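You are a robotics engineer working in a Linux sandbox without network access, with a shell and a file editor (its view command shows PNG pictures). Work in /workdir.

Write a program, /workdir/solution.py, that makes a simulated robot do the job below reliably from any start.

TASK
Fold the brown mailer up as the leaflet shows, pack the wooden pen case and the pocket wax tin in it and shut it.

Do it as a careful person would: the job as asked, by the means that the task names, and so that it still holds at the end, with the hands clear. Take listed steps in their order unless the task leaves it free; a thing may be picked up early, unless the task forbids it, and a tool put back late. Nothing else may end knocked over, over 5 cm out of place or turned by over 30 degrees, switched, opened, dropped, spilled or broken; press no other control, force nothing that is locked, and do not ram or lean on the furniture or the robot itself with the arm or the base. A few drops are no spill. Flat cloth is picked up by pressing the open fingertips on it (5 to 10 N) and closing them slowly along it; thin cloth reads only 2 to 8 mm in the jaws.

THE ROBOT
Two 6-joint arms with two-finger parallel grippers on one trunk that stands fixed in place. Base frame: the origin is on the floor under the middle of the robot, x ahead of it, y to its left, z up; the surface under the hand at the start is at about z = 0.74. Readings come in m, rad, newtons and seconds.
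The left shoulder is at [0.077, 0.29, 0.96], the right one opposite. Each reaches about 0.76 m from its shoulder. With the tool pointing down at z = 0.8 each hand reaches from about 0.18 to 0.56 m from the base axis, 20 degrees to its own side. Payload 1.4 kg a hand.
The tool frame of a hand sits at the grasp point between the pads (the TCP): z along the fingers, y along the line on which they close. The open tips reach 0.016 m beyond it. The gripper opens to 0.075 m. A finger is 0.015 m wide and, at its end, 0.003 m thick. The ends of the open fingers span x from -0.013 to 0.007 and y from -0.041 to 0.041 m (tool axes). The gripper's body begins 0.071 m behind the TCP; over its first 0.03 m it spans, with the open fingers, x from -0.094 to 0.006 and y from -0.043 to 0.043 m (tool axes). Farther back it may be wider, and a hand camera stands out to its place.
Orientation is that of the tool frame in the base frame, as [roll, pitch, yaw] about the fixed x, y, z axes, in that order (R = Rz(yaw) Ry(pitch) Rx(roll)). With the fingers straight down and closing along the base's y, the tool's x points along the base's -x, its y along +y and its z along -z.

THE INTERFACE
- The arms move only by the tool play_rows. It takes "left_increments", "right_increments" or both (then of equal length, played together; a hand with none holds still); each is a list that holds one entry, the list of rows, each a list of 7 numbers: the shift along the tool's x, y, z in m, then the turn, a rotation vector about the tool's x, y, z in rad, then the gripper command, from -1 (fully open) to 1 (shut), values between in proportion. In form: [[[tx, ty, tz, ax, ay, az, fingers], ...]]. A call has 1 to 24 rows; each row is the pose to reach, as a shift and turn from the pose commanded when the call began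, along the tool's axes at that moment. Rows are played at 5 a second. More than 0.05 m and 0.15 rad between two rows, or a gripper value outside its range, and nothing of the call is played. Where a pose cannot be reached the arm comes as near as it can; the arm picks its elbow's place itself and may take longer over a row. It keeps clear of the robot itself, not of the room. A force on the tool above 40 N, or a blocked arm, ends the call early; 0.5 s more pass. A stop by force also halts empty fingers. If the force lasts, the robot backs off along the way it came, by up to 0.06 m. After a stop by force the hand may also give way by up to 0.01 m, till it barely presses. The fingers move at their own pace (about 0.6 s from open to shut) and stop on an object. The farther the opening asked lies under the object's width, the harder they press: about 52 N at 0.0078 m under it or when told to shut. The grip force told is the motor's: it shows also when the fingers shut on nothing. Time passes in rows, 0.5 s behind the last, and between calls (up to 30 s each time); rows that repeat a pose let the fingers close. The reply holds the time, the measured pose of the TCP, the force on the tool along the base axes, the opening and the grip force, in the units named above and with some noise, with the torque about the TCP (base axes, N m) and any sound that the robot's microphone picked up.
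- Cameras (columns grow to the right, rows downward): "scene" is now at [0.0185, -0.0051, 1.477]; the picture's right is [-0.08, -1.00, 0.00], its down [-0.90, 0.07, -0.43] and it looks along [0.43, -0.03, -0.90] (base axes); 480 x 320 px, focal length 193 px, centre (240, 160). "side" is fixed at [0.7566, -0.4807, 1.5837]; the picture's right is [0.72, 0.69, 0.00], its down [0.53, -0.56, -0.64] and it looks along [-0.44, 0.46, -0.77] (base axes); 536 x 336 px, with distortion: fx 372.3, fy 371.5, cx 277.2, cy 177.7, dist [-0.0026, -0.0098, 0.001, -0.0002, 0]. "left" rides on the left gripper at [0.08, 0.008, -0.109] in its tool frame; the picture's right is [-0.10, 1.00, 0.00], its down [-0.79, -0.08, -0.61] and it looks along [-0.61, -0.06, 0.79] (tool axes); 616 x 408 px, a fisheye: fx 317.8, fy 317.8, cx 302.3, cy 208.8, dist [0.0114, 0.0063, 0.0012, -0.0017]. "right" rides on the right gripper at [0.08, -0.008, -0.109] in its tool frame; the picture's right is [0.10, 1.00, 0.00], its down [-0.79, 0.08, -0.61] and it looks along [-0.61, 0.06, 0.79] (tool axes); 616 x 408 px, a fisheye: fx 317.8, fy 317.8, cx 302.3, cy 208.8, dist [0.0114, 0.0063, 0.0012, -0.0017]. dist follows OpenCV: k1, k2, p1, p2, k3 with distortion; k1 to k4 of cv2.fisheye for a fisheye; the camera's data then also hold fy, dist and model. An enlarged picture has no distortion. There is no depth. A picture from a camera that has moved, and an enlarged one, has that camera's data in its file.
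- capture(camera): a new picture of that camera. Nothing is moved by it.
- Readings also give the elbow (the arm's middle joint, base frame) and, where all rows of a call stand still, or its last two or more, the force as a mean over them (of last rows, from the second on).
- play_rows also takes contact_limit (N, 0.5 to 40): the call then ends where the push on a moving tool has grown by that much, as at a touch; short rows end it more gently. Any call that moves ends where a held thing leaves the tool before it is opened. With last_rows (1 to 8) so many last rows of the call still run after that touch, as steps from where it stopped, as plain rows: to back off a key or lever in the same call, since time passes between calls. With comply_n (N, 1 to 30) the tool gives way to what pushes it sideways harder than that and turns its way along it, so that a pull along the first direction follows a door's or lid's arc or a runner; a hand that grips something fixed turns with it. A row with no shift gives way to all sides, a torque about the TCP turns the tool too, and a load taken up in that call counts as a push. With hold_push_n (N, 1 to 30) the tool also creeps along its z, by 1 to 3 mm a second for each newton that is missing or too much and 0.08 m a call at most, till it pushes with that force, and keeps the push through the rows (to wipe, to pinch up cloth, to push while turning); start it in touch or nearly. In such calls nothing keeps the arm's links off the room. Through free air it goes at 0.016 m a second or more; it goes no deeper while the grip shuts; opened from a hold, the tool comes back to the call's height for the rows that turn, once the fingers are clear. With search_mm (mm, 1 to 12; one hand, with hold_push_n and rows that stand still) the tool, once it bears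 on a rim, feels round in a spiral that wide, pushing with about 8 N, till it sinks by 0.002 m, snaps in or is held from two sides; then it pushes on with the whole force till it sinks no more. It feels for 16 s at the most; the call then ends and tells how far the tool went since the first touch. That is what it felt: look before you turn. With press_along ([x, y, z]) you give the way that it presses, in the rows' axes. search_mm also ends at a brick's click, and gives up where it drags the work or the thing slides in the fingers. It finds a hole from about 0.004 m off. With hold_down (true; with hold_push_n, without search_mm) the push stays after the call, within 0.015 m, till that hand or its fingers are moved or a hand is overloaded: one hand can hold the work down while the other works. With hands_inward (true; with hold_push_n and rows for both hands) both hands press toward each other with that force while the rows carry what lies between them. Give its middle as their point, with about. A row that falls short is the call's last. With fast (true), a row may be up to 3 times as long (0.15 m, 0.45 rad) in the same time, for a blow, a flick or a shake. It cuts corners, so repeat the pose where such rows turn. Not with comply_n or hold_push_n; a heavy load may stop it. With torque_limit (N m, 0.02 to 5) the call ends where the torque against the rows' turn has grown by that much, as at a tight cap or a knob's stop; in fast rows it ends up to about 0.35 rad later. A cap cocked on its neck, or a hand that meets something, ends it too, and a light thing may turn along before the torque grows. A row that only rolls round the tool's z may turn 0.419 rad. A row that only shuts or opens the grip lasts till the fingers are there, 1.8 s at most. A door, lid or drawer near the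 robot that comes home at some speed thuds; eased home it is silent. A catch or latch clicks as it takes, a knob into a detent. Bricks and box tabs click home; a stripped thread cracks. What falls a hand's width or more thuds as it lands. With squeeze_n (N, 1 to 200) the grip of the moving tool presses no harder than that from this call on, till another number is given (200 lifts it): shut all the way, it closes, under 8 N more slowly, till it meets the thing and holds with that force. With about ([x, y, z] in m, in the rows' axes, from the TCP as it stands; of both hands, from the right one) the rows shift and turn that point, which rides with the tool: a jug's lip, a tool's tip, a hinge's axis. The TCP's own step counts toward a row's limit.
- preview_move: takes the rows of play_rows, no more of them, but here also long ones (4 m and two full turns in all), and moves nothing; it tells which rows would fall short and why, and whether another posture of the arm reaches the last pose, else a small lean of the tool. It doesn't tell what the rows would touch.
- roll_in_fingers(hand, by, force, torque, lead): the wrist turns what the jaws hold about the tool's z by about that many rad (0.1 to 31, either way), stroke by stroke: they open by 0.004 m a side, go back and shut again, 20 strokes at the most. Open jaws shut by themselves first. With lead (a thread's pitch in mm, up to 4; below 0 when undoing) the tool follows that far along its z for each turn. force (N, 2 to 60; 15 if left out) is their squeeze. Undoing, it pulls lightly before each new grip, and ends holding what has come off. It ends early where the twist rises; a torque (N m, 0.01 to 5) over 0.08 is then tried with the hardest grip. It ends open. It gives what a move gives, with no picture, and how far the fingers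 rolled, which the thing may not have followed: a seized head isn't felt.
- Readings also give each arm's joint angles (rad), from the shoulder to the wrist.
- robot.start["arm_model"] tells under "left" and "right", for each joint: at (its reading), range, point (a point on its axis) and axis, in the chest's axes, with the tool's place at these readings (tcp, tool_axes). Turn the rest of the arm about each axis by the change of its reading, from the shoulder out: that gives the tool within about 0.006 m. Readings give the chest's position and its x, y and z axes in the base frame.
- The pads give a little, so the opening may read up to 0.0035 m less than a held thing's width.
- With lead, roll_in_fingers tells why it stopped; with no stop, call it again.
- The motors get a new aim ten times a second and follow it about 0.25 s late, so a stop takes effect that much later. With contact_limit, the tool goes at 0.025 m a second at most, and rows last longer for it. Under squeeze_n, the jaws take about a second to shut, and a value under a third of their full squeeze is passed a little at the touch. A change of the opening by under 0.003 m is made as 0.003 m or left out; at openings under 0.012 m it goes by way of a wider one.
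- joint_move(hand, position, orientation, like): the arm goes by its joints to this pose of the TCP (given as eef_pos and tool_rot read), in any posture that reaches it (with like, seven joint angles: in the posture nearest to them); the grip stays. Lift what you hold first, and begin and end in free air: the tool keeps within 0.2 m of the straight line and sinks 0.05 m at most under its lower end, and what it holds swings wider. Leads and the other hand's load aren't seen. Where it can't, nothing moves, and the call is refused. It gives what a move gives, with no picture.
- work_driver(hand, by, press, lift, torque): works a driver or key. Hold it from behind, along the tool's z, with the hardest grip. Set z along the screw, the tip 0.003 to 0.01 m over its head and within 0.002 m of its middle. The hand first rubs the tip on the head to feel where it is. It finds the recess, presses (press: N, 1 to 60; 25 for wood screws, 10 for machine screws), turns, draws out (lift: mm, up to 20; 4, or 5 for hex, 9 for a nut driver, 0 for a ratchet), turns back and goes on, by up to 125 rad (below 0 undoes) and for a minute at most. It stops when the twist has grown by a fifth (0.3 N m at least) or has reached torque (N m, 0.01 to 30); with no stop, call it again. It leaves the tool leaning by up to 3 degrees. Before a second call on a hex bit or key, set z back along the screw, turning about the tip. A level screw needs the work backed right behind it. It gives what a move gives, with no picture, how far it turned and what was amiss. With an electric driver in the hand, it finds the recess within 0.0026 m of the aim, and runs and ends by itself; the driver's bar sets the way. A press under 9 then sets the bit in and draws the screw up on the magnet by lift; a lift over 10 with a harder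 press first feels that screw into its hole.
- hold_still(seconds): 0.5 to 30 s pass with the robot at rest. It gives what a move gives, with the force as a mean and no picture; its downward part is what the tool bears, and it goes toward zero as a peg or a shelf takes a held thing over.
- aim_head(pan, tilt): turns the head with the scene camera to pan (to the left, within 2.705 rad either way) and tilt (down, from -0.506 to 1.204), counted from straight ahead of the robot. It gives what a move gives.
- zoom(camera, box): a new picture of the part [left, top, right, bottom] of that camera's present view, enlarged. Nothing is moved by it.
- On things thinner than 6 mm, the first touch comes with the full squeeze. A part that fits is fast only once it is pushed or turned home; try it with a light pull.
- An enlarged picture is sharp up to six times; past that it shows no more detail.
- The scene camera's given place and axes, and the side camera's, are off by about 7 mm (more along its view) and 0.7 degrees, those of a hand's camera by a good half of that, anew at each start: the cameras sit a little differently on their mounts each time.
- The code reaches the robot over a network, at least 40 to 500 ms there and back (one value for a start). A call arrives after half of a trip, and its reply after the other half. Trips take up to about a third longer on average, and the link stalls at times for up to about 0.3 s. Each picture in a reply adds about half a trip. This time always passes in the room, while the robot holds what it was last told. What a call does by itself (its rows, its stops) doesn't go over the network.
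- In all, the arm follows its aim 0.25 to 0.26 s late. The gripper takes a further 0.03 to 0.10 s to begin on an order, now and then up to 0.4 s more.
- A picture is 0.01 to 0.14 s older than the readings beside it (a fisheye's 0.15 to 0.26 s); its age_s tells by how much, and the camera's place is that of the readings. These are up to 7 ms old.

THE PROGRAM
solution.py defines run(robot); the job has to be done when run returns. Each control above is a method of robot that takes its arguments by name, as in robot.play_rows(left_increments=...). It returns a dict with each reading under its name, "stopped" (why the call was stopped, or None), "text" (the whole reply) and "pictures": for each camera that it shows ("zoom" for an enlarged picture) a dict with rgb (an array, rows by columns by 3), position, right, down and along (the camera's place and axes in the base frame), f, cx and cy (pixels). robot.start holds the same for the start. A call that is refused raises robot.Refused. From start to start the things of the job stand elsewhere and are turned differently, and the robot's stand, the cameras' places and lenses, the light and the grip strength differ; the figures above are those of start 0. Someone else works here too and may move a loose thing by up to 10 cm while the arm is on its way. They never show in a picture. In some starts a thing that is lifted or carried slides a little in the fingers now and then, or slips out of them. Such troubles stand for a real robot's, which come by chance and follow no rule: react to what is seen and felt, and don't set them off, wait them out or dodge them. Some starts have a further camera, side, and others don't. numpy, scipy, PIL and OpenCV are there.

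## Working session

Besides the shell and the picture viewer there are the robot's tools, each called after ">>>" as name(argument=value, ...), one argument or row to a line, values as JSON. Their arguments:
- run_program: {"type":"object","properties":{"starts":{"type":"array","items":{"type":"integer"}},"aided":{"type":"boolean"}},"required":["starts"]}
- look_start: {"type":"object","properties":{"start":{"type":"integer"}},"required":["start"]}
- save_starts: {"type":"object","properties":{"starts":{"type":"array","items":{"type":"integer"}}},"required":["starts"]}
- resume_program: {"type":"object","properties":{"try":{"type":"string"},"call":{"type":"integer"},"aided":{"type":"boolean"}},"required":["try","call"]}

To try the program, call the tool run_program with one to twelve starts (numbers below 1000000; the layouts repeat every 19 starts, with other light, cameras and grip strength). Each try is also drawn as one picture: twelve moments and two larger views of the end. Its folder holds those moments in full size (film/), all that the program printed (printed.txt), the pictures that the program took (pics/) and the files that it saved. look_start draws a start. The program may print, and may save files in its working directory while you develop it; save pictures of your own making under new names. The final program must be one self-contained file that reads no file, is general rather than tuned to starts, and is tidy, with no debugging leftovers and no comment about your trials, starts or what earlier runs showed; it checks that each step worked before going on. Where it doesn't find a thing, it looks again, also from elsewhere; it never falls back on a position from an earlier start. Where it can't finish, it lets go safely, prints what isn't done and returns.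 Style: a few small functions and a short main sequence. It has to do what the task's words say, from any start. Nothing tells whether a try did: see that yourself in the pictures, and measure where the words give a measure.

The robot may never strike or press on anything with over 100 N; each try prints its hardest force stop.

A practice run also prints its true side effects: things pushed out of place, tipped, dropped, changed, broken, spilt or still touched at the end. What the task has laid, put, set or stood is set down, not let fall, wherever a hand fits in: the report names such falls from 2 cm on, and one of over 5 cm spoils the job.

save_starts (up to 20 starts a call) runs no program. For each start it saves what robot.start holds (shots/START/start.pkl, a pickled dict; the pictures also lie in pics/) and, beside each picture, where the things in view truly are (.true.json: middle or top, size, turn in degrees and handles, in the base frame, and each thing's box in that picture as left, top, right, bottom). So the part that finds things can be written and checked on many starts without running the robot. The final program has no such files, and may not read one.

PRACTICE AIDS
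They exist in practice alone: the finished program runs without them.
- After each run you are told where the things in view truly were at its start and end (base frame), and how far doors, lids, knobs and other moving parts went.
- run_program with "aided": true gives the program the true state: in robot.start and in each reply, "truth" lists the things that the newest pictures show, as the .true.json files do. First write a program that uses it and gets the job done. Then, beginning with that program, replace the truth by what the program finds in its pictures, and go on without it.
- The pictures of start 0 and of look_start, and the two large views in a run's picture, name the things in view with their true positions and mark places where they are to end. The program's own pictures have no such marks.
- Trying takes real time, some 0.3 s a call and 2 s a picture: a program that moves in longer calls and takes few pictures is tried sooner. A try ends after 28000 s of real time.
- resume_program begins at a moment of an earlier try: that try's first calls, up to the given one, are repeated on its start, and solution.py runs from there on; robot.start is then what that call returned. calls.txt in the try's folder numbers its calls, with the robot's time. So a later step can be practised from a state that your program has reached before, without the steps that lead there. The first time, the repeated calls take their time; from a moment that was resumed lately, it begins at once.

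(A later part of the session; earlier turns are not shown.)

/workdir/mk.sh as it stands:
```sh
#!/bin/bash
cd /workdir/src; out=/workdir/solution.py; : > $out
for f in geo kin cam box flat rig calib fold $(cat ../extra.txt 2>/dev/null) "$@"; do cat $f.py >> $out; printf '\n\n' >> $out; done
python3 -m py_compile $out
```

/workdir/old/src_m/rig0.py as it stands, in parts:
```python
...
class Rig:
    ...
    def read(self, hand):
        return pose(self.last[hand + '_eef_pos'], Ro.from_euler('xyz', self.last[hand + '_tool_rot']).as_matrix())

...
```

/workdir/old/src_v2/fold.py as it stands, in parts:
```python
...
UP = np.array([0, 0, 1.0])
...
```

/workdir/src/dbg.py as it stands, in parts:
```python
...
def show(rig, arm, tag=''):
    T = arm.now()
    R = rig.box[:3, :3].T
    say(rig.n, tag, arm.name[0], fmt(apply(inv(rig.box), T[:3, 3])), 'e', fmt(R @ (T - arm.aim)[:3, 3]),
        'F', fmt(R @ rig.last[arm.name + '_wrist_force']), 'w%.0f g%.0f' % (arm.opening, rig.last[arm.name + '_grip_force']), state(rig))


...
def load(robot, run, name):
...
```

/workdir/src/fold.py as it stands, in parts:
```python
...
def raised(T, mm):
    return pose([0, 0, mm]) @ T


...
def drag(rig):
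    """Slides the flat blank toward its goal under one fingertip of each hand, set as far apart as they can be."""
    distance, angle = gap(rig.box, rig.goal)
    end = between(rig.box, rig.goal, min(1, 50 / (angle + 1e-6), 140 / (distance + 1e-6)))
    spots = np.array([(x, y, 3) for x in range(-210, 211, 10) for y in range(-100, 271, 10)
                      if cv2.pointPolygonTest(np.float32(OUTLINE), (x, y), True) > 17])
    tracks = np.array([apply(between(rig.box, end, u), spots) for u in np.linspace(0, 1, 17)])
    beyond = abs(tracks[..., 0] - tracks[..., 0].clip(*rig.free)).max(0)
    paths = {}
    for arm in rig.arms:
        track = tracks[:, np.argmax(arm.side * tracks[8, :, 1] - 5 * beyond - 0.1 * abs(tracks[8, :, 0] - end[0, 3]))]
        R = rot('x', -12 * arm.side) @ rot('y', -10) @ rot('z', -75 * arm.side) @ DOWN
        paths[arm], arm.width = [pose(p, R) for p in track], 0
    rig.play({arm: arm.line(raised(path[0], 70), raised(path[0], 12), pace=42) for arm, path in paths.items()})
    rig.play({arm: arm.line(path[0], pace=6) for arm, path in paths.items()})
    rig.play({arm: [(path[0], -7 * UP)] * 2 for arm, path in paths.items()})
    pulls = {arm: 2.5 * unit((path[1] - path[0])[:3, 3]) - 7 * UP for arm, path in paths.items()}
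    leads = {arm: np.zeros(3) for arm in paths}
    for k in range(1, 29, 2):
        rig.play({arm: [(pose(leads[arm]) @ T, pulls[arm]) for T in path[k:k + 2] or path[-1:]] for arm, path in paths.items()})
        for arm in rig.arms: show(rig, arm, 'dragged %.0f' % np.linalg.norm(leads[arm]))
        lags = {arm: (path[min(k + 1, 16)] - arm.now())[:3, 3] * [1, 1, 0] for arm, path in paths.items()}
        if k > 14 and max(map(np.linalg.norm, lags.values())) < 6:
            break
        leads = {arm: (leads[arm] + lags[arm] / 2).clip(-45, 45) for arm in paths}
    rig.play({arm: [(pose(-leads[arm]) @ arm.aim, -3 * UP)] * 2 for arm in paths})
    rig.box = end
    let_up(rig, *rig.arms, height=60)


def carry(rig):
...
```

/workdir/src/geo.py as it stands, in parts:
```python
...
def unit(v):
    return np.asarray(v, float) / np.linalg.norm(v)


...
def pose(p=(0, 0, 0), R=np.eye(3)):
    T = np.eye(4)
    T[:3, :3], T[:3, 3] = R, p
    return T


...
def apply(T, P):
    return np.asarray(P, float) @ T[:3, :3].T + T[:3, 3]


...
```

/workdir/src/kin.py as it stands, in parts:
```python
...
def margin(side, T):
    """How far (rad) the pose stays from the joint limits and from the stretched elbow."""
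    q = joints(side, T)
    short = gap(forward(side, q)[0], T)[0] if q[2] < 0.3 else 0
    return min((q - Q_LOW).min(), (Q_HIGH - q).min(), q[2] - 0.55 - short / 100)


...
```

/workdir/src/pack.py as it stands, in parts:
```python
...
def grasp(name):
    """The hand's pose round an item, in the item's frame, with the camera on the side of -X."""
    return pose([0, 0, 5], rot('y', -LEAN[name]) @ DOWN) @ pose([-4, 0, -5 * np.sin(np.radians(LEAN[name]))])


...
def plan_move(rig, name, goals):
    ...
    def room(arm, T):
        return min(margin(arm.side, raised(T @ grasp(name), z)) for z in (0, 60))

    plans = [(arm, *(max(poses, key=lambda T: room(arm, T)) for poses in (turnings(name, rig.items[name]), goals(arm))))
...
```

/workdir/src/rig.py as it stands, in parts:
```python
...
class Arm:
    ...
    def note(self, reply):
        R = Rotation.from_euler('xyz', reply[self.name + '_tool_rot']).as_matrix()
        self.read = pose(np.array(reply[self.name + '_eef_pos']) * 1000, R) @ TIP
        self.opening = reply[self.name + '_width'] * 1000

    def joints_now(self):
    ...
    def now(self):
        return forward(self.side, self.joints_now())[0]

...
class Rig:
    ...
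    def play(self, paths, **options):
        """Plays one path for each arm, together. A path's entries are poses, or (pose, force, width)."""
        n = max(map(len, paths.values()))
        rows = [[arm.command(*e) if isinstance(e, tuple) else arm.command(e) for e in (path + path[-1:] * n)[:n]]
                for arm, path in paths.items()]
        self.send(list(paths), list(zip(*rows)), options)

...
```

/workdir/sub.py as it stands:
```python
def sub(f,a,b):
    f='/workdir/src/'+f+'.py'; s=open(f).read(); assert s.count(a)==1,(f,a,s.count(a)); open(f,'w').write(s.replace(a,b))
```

```bash
cd /workdir; d=$(ls -d runs/* | sort -V | tail -1); echo $d; cut -c1-100 $d/out.txt | head -64; grep -E 'LOOK|UNF' $d/out.txt
```

```text
runs/079_start0
100 LOOK  box+0,+0,+0
pen case 421,-437,740 in box -364,130,0 -118
104 LOOK  box+0,+0,+0
tin 417,440,740 in box 405,-290,0 -120
## moving call 104 t=126
108 dragged 0 l 104,-101,5 e -18,-8,2 F -7,-1,4 w0 g36  box+1,-0,+1
108 dragged 0 r -119,171,5 e 7,20,2 F 6,6,17 w0 g27  box+1,-0,+1
109 dragged 10 l 130,-90,5 e -22,-8,2 F -6,-1,3 w0 g36  box+7,+1,+3
109 dragged 10 r -121,166,4 e 13,46,1 F 4,8,19 w0 g27  box+7,+1,+3
110 dragged 17 l 156,-78,5 e -22,-6,2 F -6,-2,2 w0 g36  box+13,-1,+6
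110 dragged 29 r -121,155,3 e 19,76,0 F 3,10,20 w0 g27  box+13,-1,+6
111 dragged 20 l 181,-67,5 e -19,-4,2 F -5,-1,3 w0 g36  box+24,-17,+15
111 dragged 47 r -133,113,2 e 10,75,-1 F 2,10,15 w0 g27  box+24,-17,+15
112 dragged 19 l 201,-57,5 e -15,-4,2 F -5,-2,3 w0 g36  box+36,-34,+23
112 dragged 49 r -136,69,3 e -1,60,0 F 0,9,15 w0 g27  box+36,-34,+23
113 dragged 18 l 214,-50,5 e -15,-7,2 F -5,-4,2 w0 g36  box+48,-50,+30
113 dragged 52 r -136,25,3 e -9,45,0 F 0,8,11 w0 g27  box+48,-50,+30
114 dragged 17 l 230,-40,5 e -11,-7,2 F -4,-4,2 w0 g36  box+61,-62,+37
114 dragged 48 r -129,-11,3 e -13,33,0 F 0,9,12 w0 g27  box+61,-62,+37
115 dragged 15 l 246,-26,2 e -4,-5,-1 F -4,-4,-2 w0 g37  box+73,-74,+41
115 dragged 41 r -120,-39,3 e -16,24,0 F -1,7,9 w0 g27  box+73,-74,+41
116 dragged 10 l 246,-26,1 e 1,-4,-2 F 2,0,8 w0 g36  box+73,-74,+41
116 dragged 35 r -120,-39,4 e -20,15,1 F -3,-1,7 w0 g27  box+73,-74,+41
117 dragged 6 l 246,-26,1 e 6,-3,-2 F 4,-1,9 w0 g36  box+73,-74,+41
117 dragged 29 r -119,-39,5 e -24,7,2 F -3,-3,7 w0 g27  box+73,-74,+41
118 dragged 4 l 246,-26,0 e 11,-2,-3 F 4,0,13 w0 g36  box+75,-74,+41
118 dragged 25 r -117,-39,5 e -25,-1,2 F -3,-3,6 w0 g27  box+75,-74,+41
119 dragged 7 l 245,-26,0 e 15,-2,-3 F 4,1,15 w0 g36  box+76,-73,+41
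119 dragged 24 r -116,-39,6 e -26,-10,3 F -6,-4,4 w0 g27  box+76,-73,+41
120 dragged 11 l 245,-26,0 e 20,-1,-3 F 6,0,16 w0 g36  box+81,-75,+40
120 dragged 25 r -108,-36,6 e -21,-15,3 F -3,-5,2 w0 g27  box+81,-75,+40
121 dragged 15 l 245,-26,0 e 24,-1,-3 F 6,0,15 w0 g36  box+83,-75,+40
121 dragged 24 r -107,-33,6 e -18,-19,3 F -1,-6,1 w0 g27  box+83,-75,+40
129 LOOK  box-36,-12,-10
## moving call 129 t=156
133 dragged 0 l 81,-95,4 e -9,2,1 F -4,-2,5 w0 g36  box+0,+0,+0
133 dragged 0 r -59,259,5 e 8,2,2 F 7,1,10 w0 g27  box+0,+0,+0
134 dragged 5 l 91,-91,5 e -13,3,2 F -6,-1,2 w0 g36  box+4,+1,+1
134 dragged 4 r -61,258,4 e 16,6,1 F 8,3,14 w0 g27  box+4,+1,+1
135 dragged 9 l 104,-88,5 e -14,3,2 F -6,0,1 w0 g36  box+8,+1,+2
135 dragged 11 r -64,256,4 e 25,12,1 F 8,2,14 w0 g27  box+8,+1,+2
136 dragged 11 l 117,-82,5 e -13,5,2 F -6,-1,2 w0 g36  box+12,+2,+4
136 dragged 19 r -68,253,3 e 34,18,0 F 9,3,16 w0 g27  box+12,+2,+4
137 dragged 12 l 127,-80,5 e -13,4,2 F -5,-1,2 w0 g36  box+16,+0,+6
137 dragged 29 r -74,249,3 e 42,24,0 F 9,5,16 w0 g27  box+16,+0,+6
138 dragged 13 l 137,-76,5 e -12,5,2 F -5,-1,1 w0 g36  box+20,-2,+9
138 dragged 39 r -83,242,3 e 47,28,0 F 10,7,16 w0 g27  box+20,-2,+9
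139 dragged 13 l 144,-73,5 e -14,3,2 F -7,-2,2 w0 g37  box+20,-5,+12
139 dragged 46 r -94,232,3 e 46,29,0 F 8,6,15 w0 g27  box+20,-5,+12
140 dragged 14 l 153,-66,5 e -14,5,2 F -5,-1,2 w0 g36  box+24,-5,+15
140 dragged 46 r -105,224,3 e 39,29,0 F 9,5,12 w0 g27  box+24,-5,+15
148 LOOK  box-20,+3,-6
## moving call 148 t=178
152 dragged 0 l 22,-96,4 e -2,4,1 F -5,-1,7 w0 g36  box+0,+0,+0
152 dragged 0 r -9,259,6 e 2,-1,3 F 6,1,4 w0 g27  box+0,+0,+0
153 dragged 2 l 22,-96,5 e -7,6,2 F -5,0,5 w0 g36  box-0,+1,+0
153 dragged 1 r -9,259,5 e 4,0,2 F 7,-1,8 w0 g27  box-0,+1,+0
154 dragged 5 l 23,-96,5 e -12,7,2 F -5,0,3 w0 g36  box-0,+1,+0
154 dragged 2 r -9,259,5 e 6,0,2 F 7,0,11 w0 g27  box-0,+1,+0
155 dragged 10 l 27,-96,5 e -17,9,2 F -6,0,3 w0 g36  box+1,+0,+1
155 dragged 4 r -9,259,5 e 8,1,2 F 8,1,12 w0 g27  box+1,+0,+1
156 dragged 14 l 33,-97,5 e -19,9,2 F -6,0,1 w0 g36  box+3,+0,+1
156 dragged 6 r -10,259,4 e 11,1,1 F 9,1,12 w0 g27  box+3,+0,+1
157 dragged 18 l 40,-99,5 e -18,8,2 F -7,0,1 w0 g36  box+4,-1,+1
100 LOOK  box+0,+0,+0
104 LOOK  box+0,+0,+0
129 LOOK  box-36,-12,-10
148 LOOK  box-20,+3,-6
168 LOOK  box-13,+2,-4
UNFINISHED STOP lifting the tuck
```

```bash
cd /workdir; python3 - <<'EOF'
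from sub import sub
s=open('src/fold.py').read()
a=s.index("    rig.play({arm: [(path[0], -7 * UP)] * 2 for arm, path in paths.items()})")
b=s.index("    rig.box = end\n")
s=s[:a]+'''    rig.play({arm: [(path[0], -7 * UP)] * 2 for arm, path in paths.items()})
    leads = {arm: np.zeros(3) for arm in paths}
    for arm, path in paths.items():
        arm.force = arm.force + 3 * unit((path[1] - path[0])[:3, 3])
    for k in range(1, 23, 2):
        rig.play({arm: [pose(leads[arm]) @ T for T in path[k:k + 2] or path[-1:]] for arm, path in paths.items()})
        for arm in rig.arms: show(rig, arm, 'dragged %.0f %.0f' % (np.linalg.norm(leads[arm]), arm.force[2]))
        lags = {arm: (path[min(k + 1, 16)] - arm.now())[:3, 3] * [1, 1, 0] for arm, path in paths.items()}
        if k > 14 and max(map(np.linalg.norm, lags.values())) < 8:
            break
        for arm in rig.arms:
            leads[arm] = (leads[arm] + lags[arm] / 2).clip(-45, 45)
            arm.force[2] = np.clip(arm.force[2] + (arm.felt[2] - 8) / 4, -13, -6)
    rig.play({arm: [(pose(-leads[arm]) @ arm.aim, -4 * UP)] * 2 for arm in paths})
'''+s[b:]
open('src/fold.py','w').write(s)
sub('rig',"""        self.opening = reply[self.name + '_width'] * 1000
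""","""        self.opening, self.felt = reply[self.name + '_width'] * 1000, reply[self.name + '_wrist_force']
""")
sub('pack',"""        return min(margin(arm.side, raised(T @ grasp(name), z)) for z in (0, 60))
""","""        nearest = apply(T @ grasp(name), [[100, 0, -125], [-44, 0, -180], [-94, 0, -75]])[:, 0].min()
        return min((nearest - 175) / 150, *(margin(arm.side, raised(T @ grasp(name), z)) for z in (0, 60)))
""")
EOF
./mk.sh dbg aid go; python3 - <<'EOF'
import pickle
L=pickle.load(open('/workdir/runs/077_start1/log.pkl','rb'))
print(len(L))
for e in L[:24]:
    print(e['n'],e['control'],e['kw'],{k:(v['rgb'].shape,round(v['f'])) for k,v in e['pictures'].items()})
print(L[22]['pictures']['zoom'].keys() if 'zoom' in L[22]['pictures'] else '')
EOF
ls -la runs/077_start*/log.pkl; df -h /workdir | tail -1
```

```text
126
6 capture {'camera': 'scene'} {'scene': ((320, 480, 3), 229)}
7 zoom {'camera': 'scene', 'box': [157, 73, 322, 183]} {'zoom': ((320, 480, 3), 667)}
9 capture {'camera': 'left'} {'left': ((408, 616, 3), 318)}
11 capture {'camera': 'left'} {'left': ((408, 616, 3), 318)}
13 capture {'camera': 'left'} {'left': ((408, 616, 3), 318)}
15 capture {'camera': 'left'} {'left': ((408, 616, 3), 318)}
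17 capture {'camera': 'left'} {'left': ((408, 616, 3), 318)}
19 capture {'camera': 'left'} {'left': ((408, 616, 3), 318)}
21 capture {'camera': 'left'} {'left': ((408, 616, 3), 318)}
23 capture {'camera': 'left'} {'left': ((408, 616, 3), 318)}
26 capture {'camera': 'right'} {'right': ((408, 616, 3), 318)}
28 capture {'camera': 'right'} {'right': ((408, 616, 3), 318)}
30 capture {'camera': 'right'} {'right': ((408, 616, 3), 318)}
32 capture {'camera': 'right'} {'right': ((408, 616, 3), 318)}
34 capture {'camera': 'right'} {'right': ((408, 616, 3), 318)}
36 capture {'camera': 'right'} {'right': ((408, 616, 3), 318)}
38 capture {'camera': 'right'} {'right': ((408, 616, 3), 318)}
40 capture {'camera': 'right'} {'right': ((408, 616, 3), 318)}
44 capture {'camera': 'scene'} {'scene': ((320, 480, 3), 229)}
45 zoom {'camera': 'scene', 'box': [158, 73, 324, 183]} {'zoom': ((320, 480, 3), 663)}
46 zoom {'camera': 'left', 'box': [255, 230, 486, 384]} {'zoom': ((616, 616, 3), 686)}
47 zoom {'camera': 'right', 'box': [107, 228, 346, 387]} {'zoom': ((616, 616, 3), 648)}
48 capture {'camera': 'scene'} {'scene': ((320, 480, 3), 229)}
49 zoom {'camera': 'scene', 'box': [158, 73, 324, 183]} {'zoom': ((320, 480, 3), 663)}

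-rw-r--r-- 1 agent agent  48749005 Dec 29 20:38 runs/077_start0/log.pkl
-rw-r--r-- 1 agent agent 107468561 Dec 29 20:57 runs/077_start1/log.pkl
-rw-r--r-- 1 agent agent 108710404 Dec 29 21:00 runs/077_start10/log.pkl
-rw-r--r-- 1 agent agent  88070646 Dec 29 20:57 runs/077_start3/log.pkl
-rw-r--r-- 1 agent agent  36377365 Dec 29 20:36 runs/077_start4/log.pkl
-rw-r--r-- 1 agent agent 116217784 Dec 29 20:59 runs/077_start7/log.pkl
/dev/vda        252G  5.1G   77G   7% /
```

```bash
cd /workdir; cat > looks.py <<'EOF'
import pickle,numpy as np
def looks(run):
    """groups of (scene, left, right) zoom entries"""
    L=pickle.load(open(f'/workdir/runs/{run}/log.pkl','rb')); out=[]
    for i,e in enumerate(L):
        if e['control']=='zoom' and e['kw']['camera']=='right' and i>=2 and L[i-2]['kw']['camera']=='scene': out.append(L[i-2:i+1])
    return L,out
EOF
python3 - <<'EOF'
from looks import *
import cv2
L,G=looks('077_start7')
for i,g in enumerate(G): print(i,g[0]['n'],' '.join('%s=%.0f'%(''.join(w[0] for w in k.split()) if ' ' in k else k,v) for k,v in g[2]['tr'].items() if abs(v)>3))
rows=[]
for i in (8,13,17,len(G)-2):
    ims=[cv2.resize(e['pictures']['zoom']['rgb'],None,fx=320/e['pictures']['zoom']['rgb'].shape[0],fy=320/e['pictures']['zoom']['rgb'].shape[0],interpolation=cv2.INTER_AREA) for e in G[i]]
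    rows.append(np.hstack(ims))
cv2.imwrite('my/a.png',np.vstack(rows)[:,:,::-1])
EOF
```

```text
0 43 
1 73 
2 77 
3 100 
4 118 
5 136 
6 154 
7 175 tuck=4
8 193 tuck=20
9 211 front=15 tuck=20
10 238 lfe=-13 front=86 rfe=-13 tuck=20
11 269 lfe=-13 front=74 lbe=-8 rbe=-8 rfe=-13 back=81 lid=-12 tuck=16
12 283 lfe=-13 front=86 lbe=-8 rbe=-8 rfe=-13 back=77 lid=-12 tuck=16
13 295 lfe=-13 front=86 lbe=-8 rbe=-8 rfe=-13 back=76 lid=-12 tuck=16
14 323 lfe=86 front=77 lbe=86 rbe=-8 rfe=-12 back=67 lid=-12 tuck=16
15 352 lfe=86 front=75 lbe=86 rbe=90 rfe=88 back=64 lid=-12 tuck=16
16 368 lfe=85 lo=14 front=87 lbe=85 rbe=90 rfe=88 back=65 lid=-12 tuck=16
17 412 lfe=90 li=106 lt=72 lo=90 front=86 lbe=90 rbe=89 rfe=88 back=83 lid=-10 tuck=16
18 426 lfe=90 li=92 lt=88 lo=90 front=88 lbe=90 rbe=89 rfe=88 back=87 lid=-10 tuck=16
19 442 lfe=90 li=92 lt=88 lo=90 front=90 lbe=90 ro=14 rbe=89 rfe=88 back=88 lid=-10 tuck=16
20 477 lfe=90 li=93 lt=87 lo=90 ri=102 front=90 rt=77 lbe=90 ro=90 rbe=90 rfe=90 back=88 lid=-10 tuck=16
21 490 lfe=90 li=93 lt=87 lo=90 ri=91 front=90 rt=89 lbe=90 ro=90 rbe=90 rfe=90 back=89 lid=-11 tuck=16
22 494 lfe=90 li=93 lt=87 lo=90 ri=91 front=90 rt=89 lbe=90 ro=90 rbe=90 rfe=90 back=89 lid=-11 tuck=16
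23 524 lfe=90 li=93 lt=87 lo=90 ri=91 front=90 rt=89 lbe=90 ro=90 rbe=90 rfe=90 back=89 lid=-14 tuck=18
24 541 lfe=90 li=93 lt=87 lo=90 ri=91 front=90 rt=89 lbe=90 ro=90 rbe=90 rfe=90 back=89 lid=-14 tuck=18
25 545 lfe=90 li=93 lt=87 lo=90 ri=91 front=90 rt=89 lbe=90 ro=90 rbe=90 rfe=90 back=89 lid=-14 tuck=18
26 578 lfe=90 li=93 lt=87 lo=90 ri=91 front=90 rt=89 lbe=90 ro=90 rbe=90 rfe=90 back=89 lid=-14 tuck=18
27 606 lfe=90 li=93 lt=86 lo=90 ri=91 front=90 rt=88 lbe=90 ro=90 rbe=90 rfe=90 back=90 lid=-20 tuck=66
28 619 lfe=90 li=93 lt=86 lo=90 ri=91 front=90 rt=88 lbe=90 ro=90 rbe=90 rfe=90 back=90 lid=-20 tuck=66
29 655 lfe=90 li=93 lt=86 lo=90 ri=91 front=90 rt=88 lbe=90 ro=90 rbe=90 rfe=90 back=90 lid=-22 lw=81 tuck=66
30 678 lfe=90 li=93 lt=86 lo=90 ri=91 front=90 rt=88 lbe=90 ro=90 rbe=90 rfe=90 back=89 lid=-21 lw=103 tuck=66
31 697 lfe=90 li=93 lt=86 lo=90 ri=91 front=89 rt=88 lbe=90 ro=90 rbe=90 rfe=90 rw=46 back=90 lid=-19 lw=103 tuck=66
32 721 lfe=90 li=93 lt=86 lo=90 ri=91 front=90 rt=88 lbe=90 ro=90 rbe=90 rfe=90 rw=101 back=90 lid=-21 lw=103 tuck=66
33 744 lfe=90 li=93 lt=86 lo=90 ri=91 front=89 rt=88 lbe=90 ro=90 rbe=90 rfe=90 rw=100 back=91 lid=92 lw=103 tuck=88
```

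View /workdir/my/a.png

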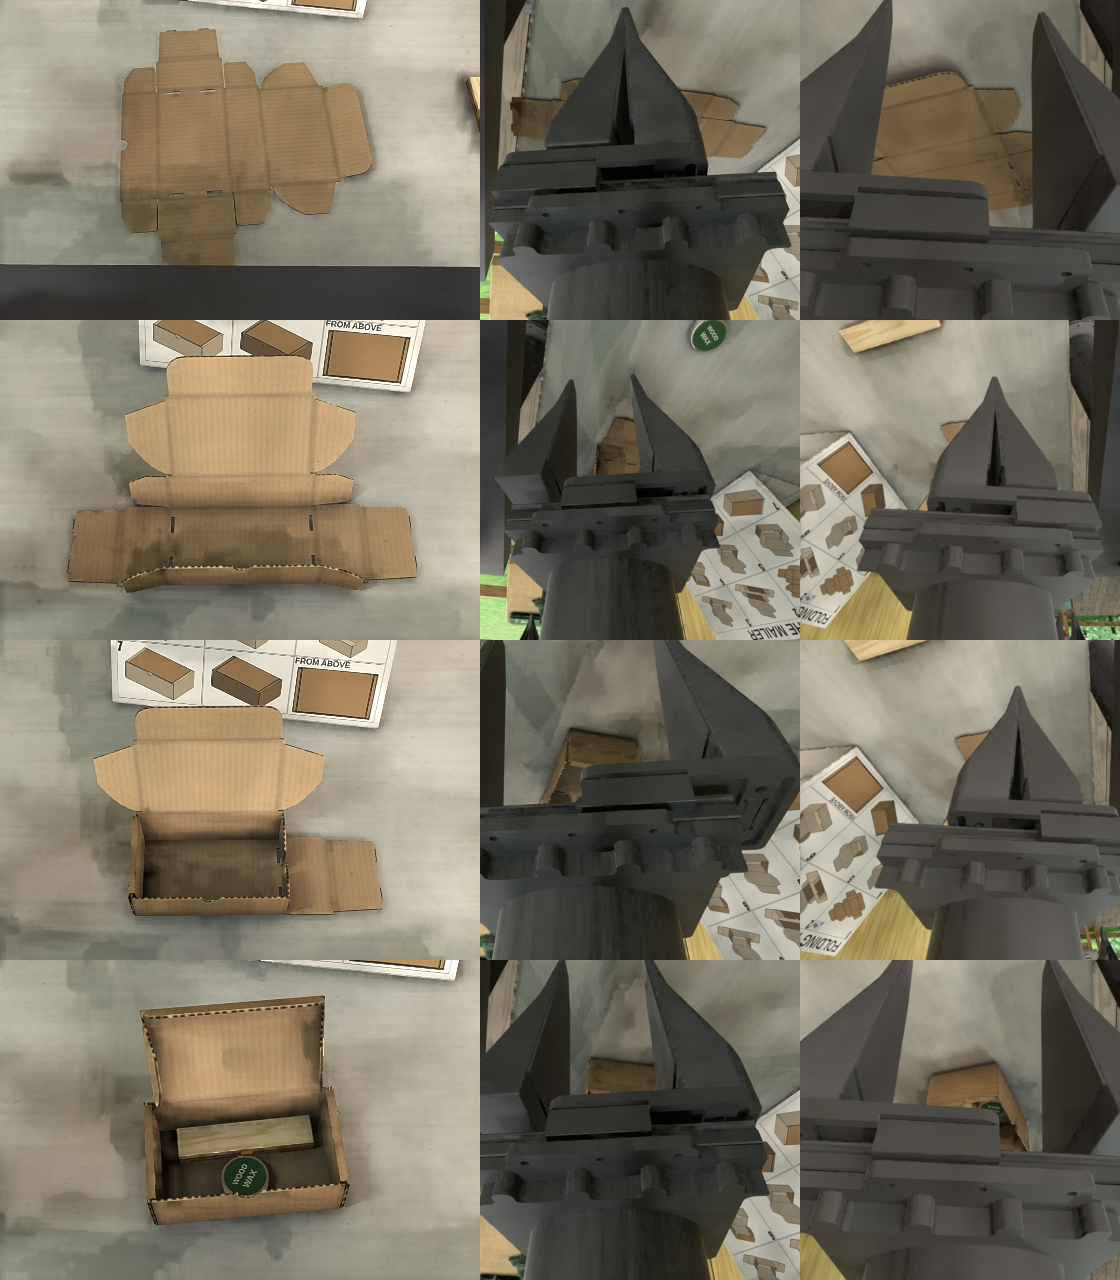

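```bash
cd /workdir; python3 - <<'EOF'
from looks import *
import cv2
ims=[]
for run,idx in (('077_start7',(11,14,15,19,27,29)),('077_start3',None)):
    L,G=looks(run)
    if idx is None: idx=[i for i,g in enumerate(G) if 30<g[2]['tr']['left outer']<70][:1]+[i for i,g in enumerate(G) if g[2]['tr']['left front ear']>70][1:2]
    ims+=[G[i][0]['pictures']['zoom']['rgb'] for i in idx]
ims=[cv2.resize(i,None,fx=1.4,fy=1.4,interpolation=cv2.INTER_CUBIC) for i in ims]
cv2.imwrite('my/a.png',np.vstack([np.hstack(ims[i:i+2]) for i in range(0,8,2)])[:,:,::-1])
EOF
```

```text
(no output)
```

View /workdir/my/a.png

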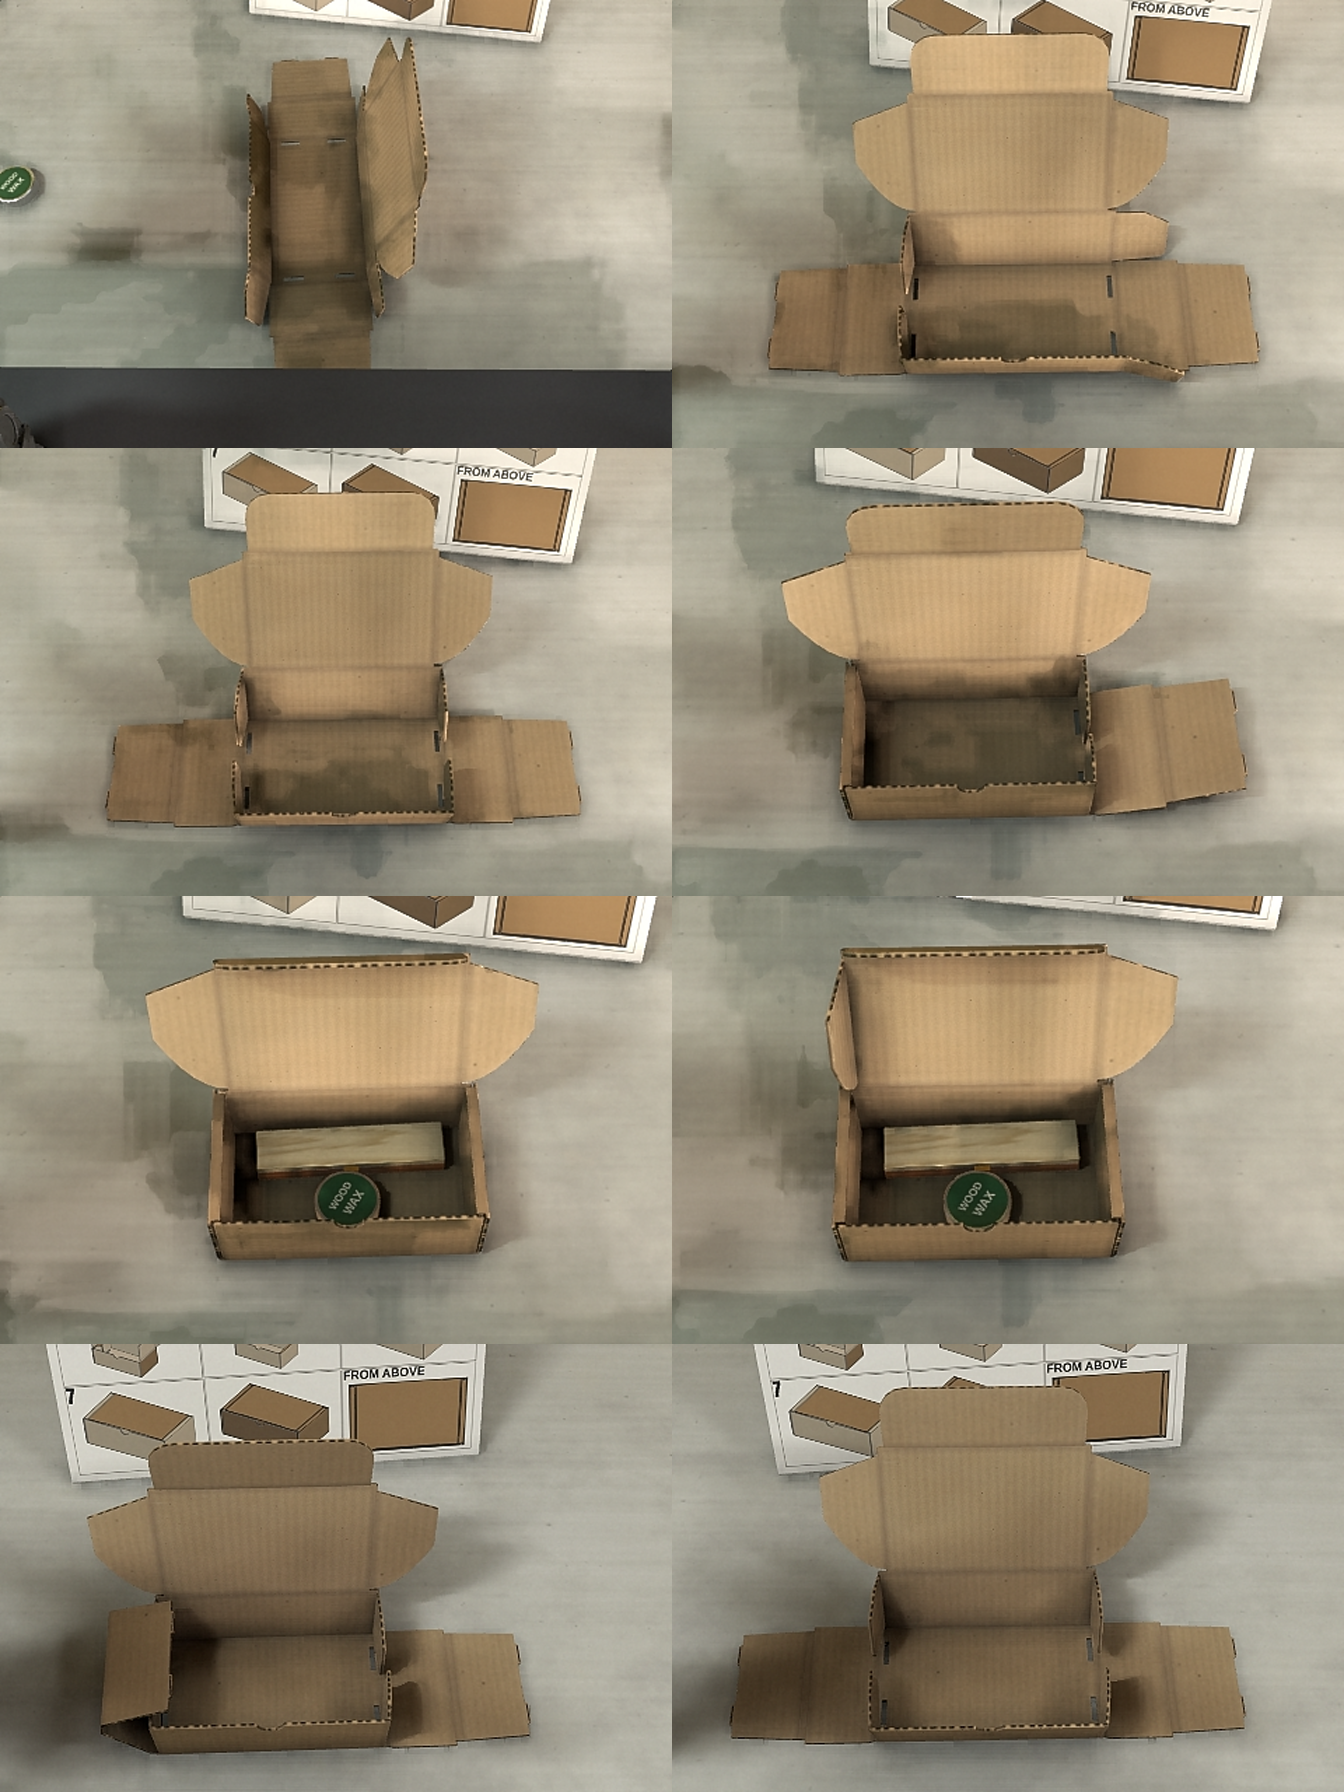

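```bash
cd /workdir; ls runs | tr '\n' ' ' | fold -w 220 | tail -6; python3 - <<'EOF'
from looks import *
import cv2
ims=[]
for run,i in (('077_start7',14),('077_start7',33),('077_start3',20),('077_start1',26),('077_start10',12),('077_start0',5)):
    L,G=looks(run); rgb=G[min(i,len(G)-1)][0]['pictures']['zoom']['rgb'].astype(np.float32)
    c=np.log(cv2.GaussianBlur(rgb,(0,0),0.7)+6); w=c[...,0]-c[...,2]
    g=np.log(rgb.mean(2)+15)
    hf=cv2.GaussianBlur(abs(g-cv2.medianBlur(g,5)),(0,0),1.0)
    print(run,np.percentile(w,[5,25,50,75,85,95]).round(2),np.percentile(hf,[25,50,75,90,97,99]).round(3))
    ims.append(np.hstack([rgb,np.dstack([np.clip((w+0.2)*220,0,255)]*3),np.dstack([np.clip(hf*2000,0,255)]*3)]))
cv2.imwrite('my/a.png',np.vstack(ims)[:,:,::-1])
EOF
```

```text
002_start14 003_start15 004_start15 005_start15 006_start15 007_start15 008_start15 009_start12 009_start15 009_start7 010_start15 011_start15 012_start15 013_start15 014_start15 015_start1 016_start1 017_start1 018_star
t1 019_start1 020_start1 021_start1 022_start1 023_start1 024_start1 025_start1 026_start1 027_start1 028_start1 029_start1 030_start1 031_start1 032_start1 033_start1 034_start1 035_start1 036_start1 037_start1 038_star
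t1 039_start1 040_start1 041_start1 042_start1 043_start1 044_start1 045_start1 046_start1 047_start1 048_start1 049_start1 050_start1 051_start1 052_start1 053_start1 054_start1 055_start1 056_start1 057_start1 058_star
t1 059_start1 060_start2 060_start3 060_start9 061_start3 062_start3 063_start0 063_start2 063_start5 063_start9 064_start2 065_start2 066_start0 067_start0 068_start0 069_start12 069_start16 069_start2 069_start5 069_st
art9 070_start9 071_start9 072_start16 073_start16 074_start16 075_start2 076_start9 077_start0 077_start1 077_start10 077_start3 077_start4 077_start7 078_start3 079_start0 077_start7 [0.1  0.13 0.16 0.47 0.49 0.54] [0.004 0.007 0.012 0.024 0.125 0.273]
077_start7 [0.09 0.13 0.16 0.54 0.57 0.59] [0.004 0.005 0.008 0.015 0.092 0.201]
077_start3 [0.07 0.08 0.2  0.46 0.48 0.57] [0.005 0.008 0.014 0.034 0.19  0.366]
077_start1 [0.13 0.14 0.16 0.46 0.48 0.55] [0.003 0.005 0.009 0.018 0.086 0.209]
077_start10 [0.07 0.09 0.11 0.42 0.44 0.49] [0.004 0.006 0.011 0.02  0.073 0.159]
077_start0 [0.06 0.13 0.16 0.26 0.52 0.55] [0.009 0.014 0.02  0.027 0.047 0.118][ WARN:0@0.502] global loadsave.cpp:1063 imwrite_ Unsupported depth image for selected encoder is fallbacked to CV_8U.
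```

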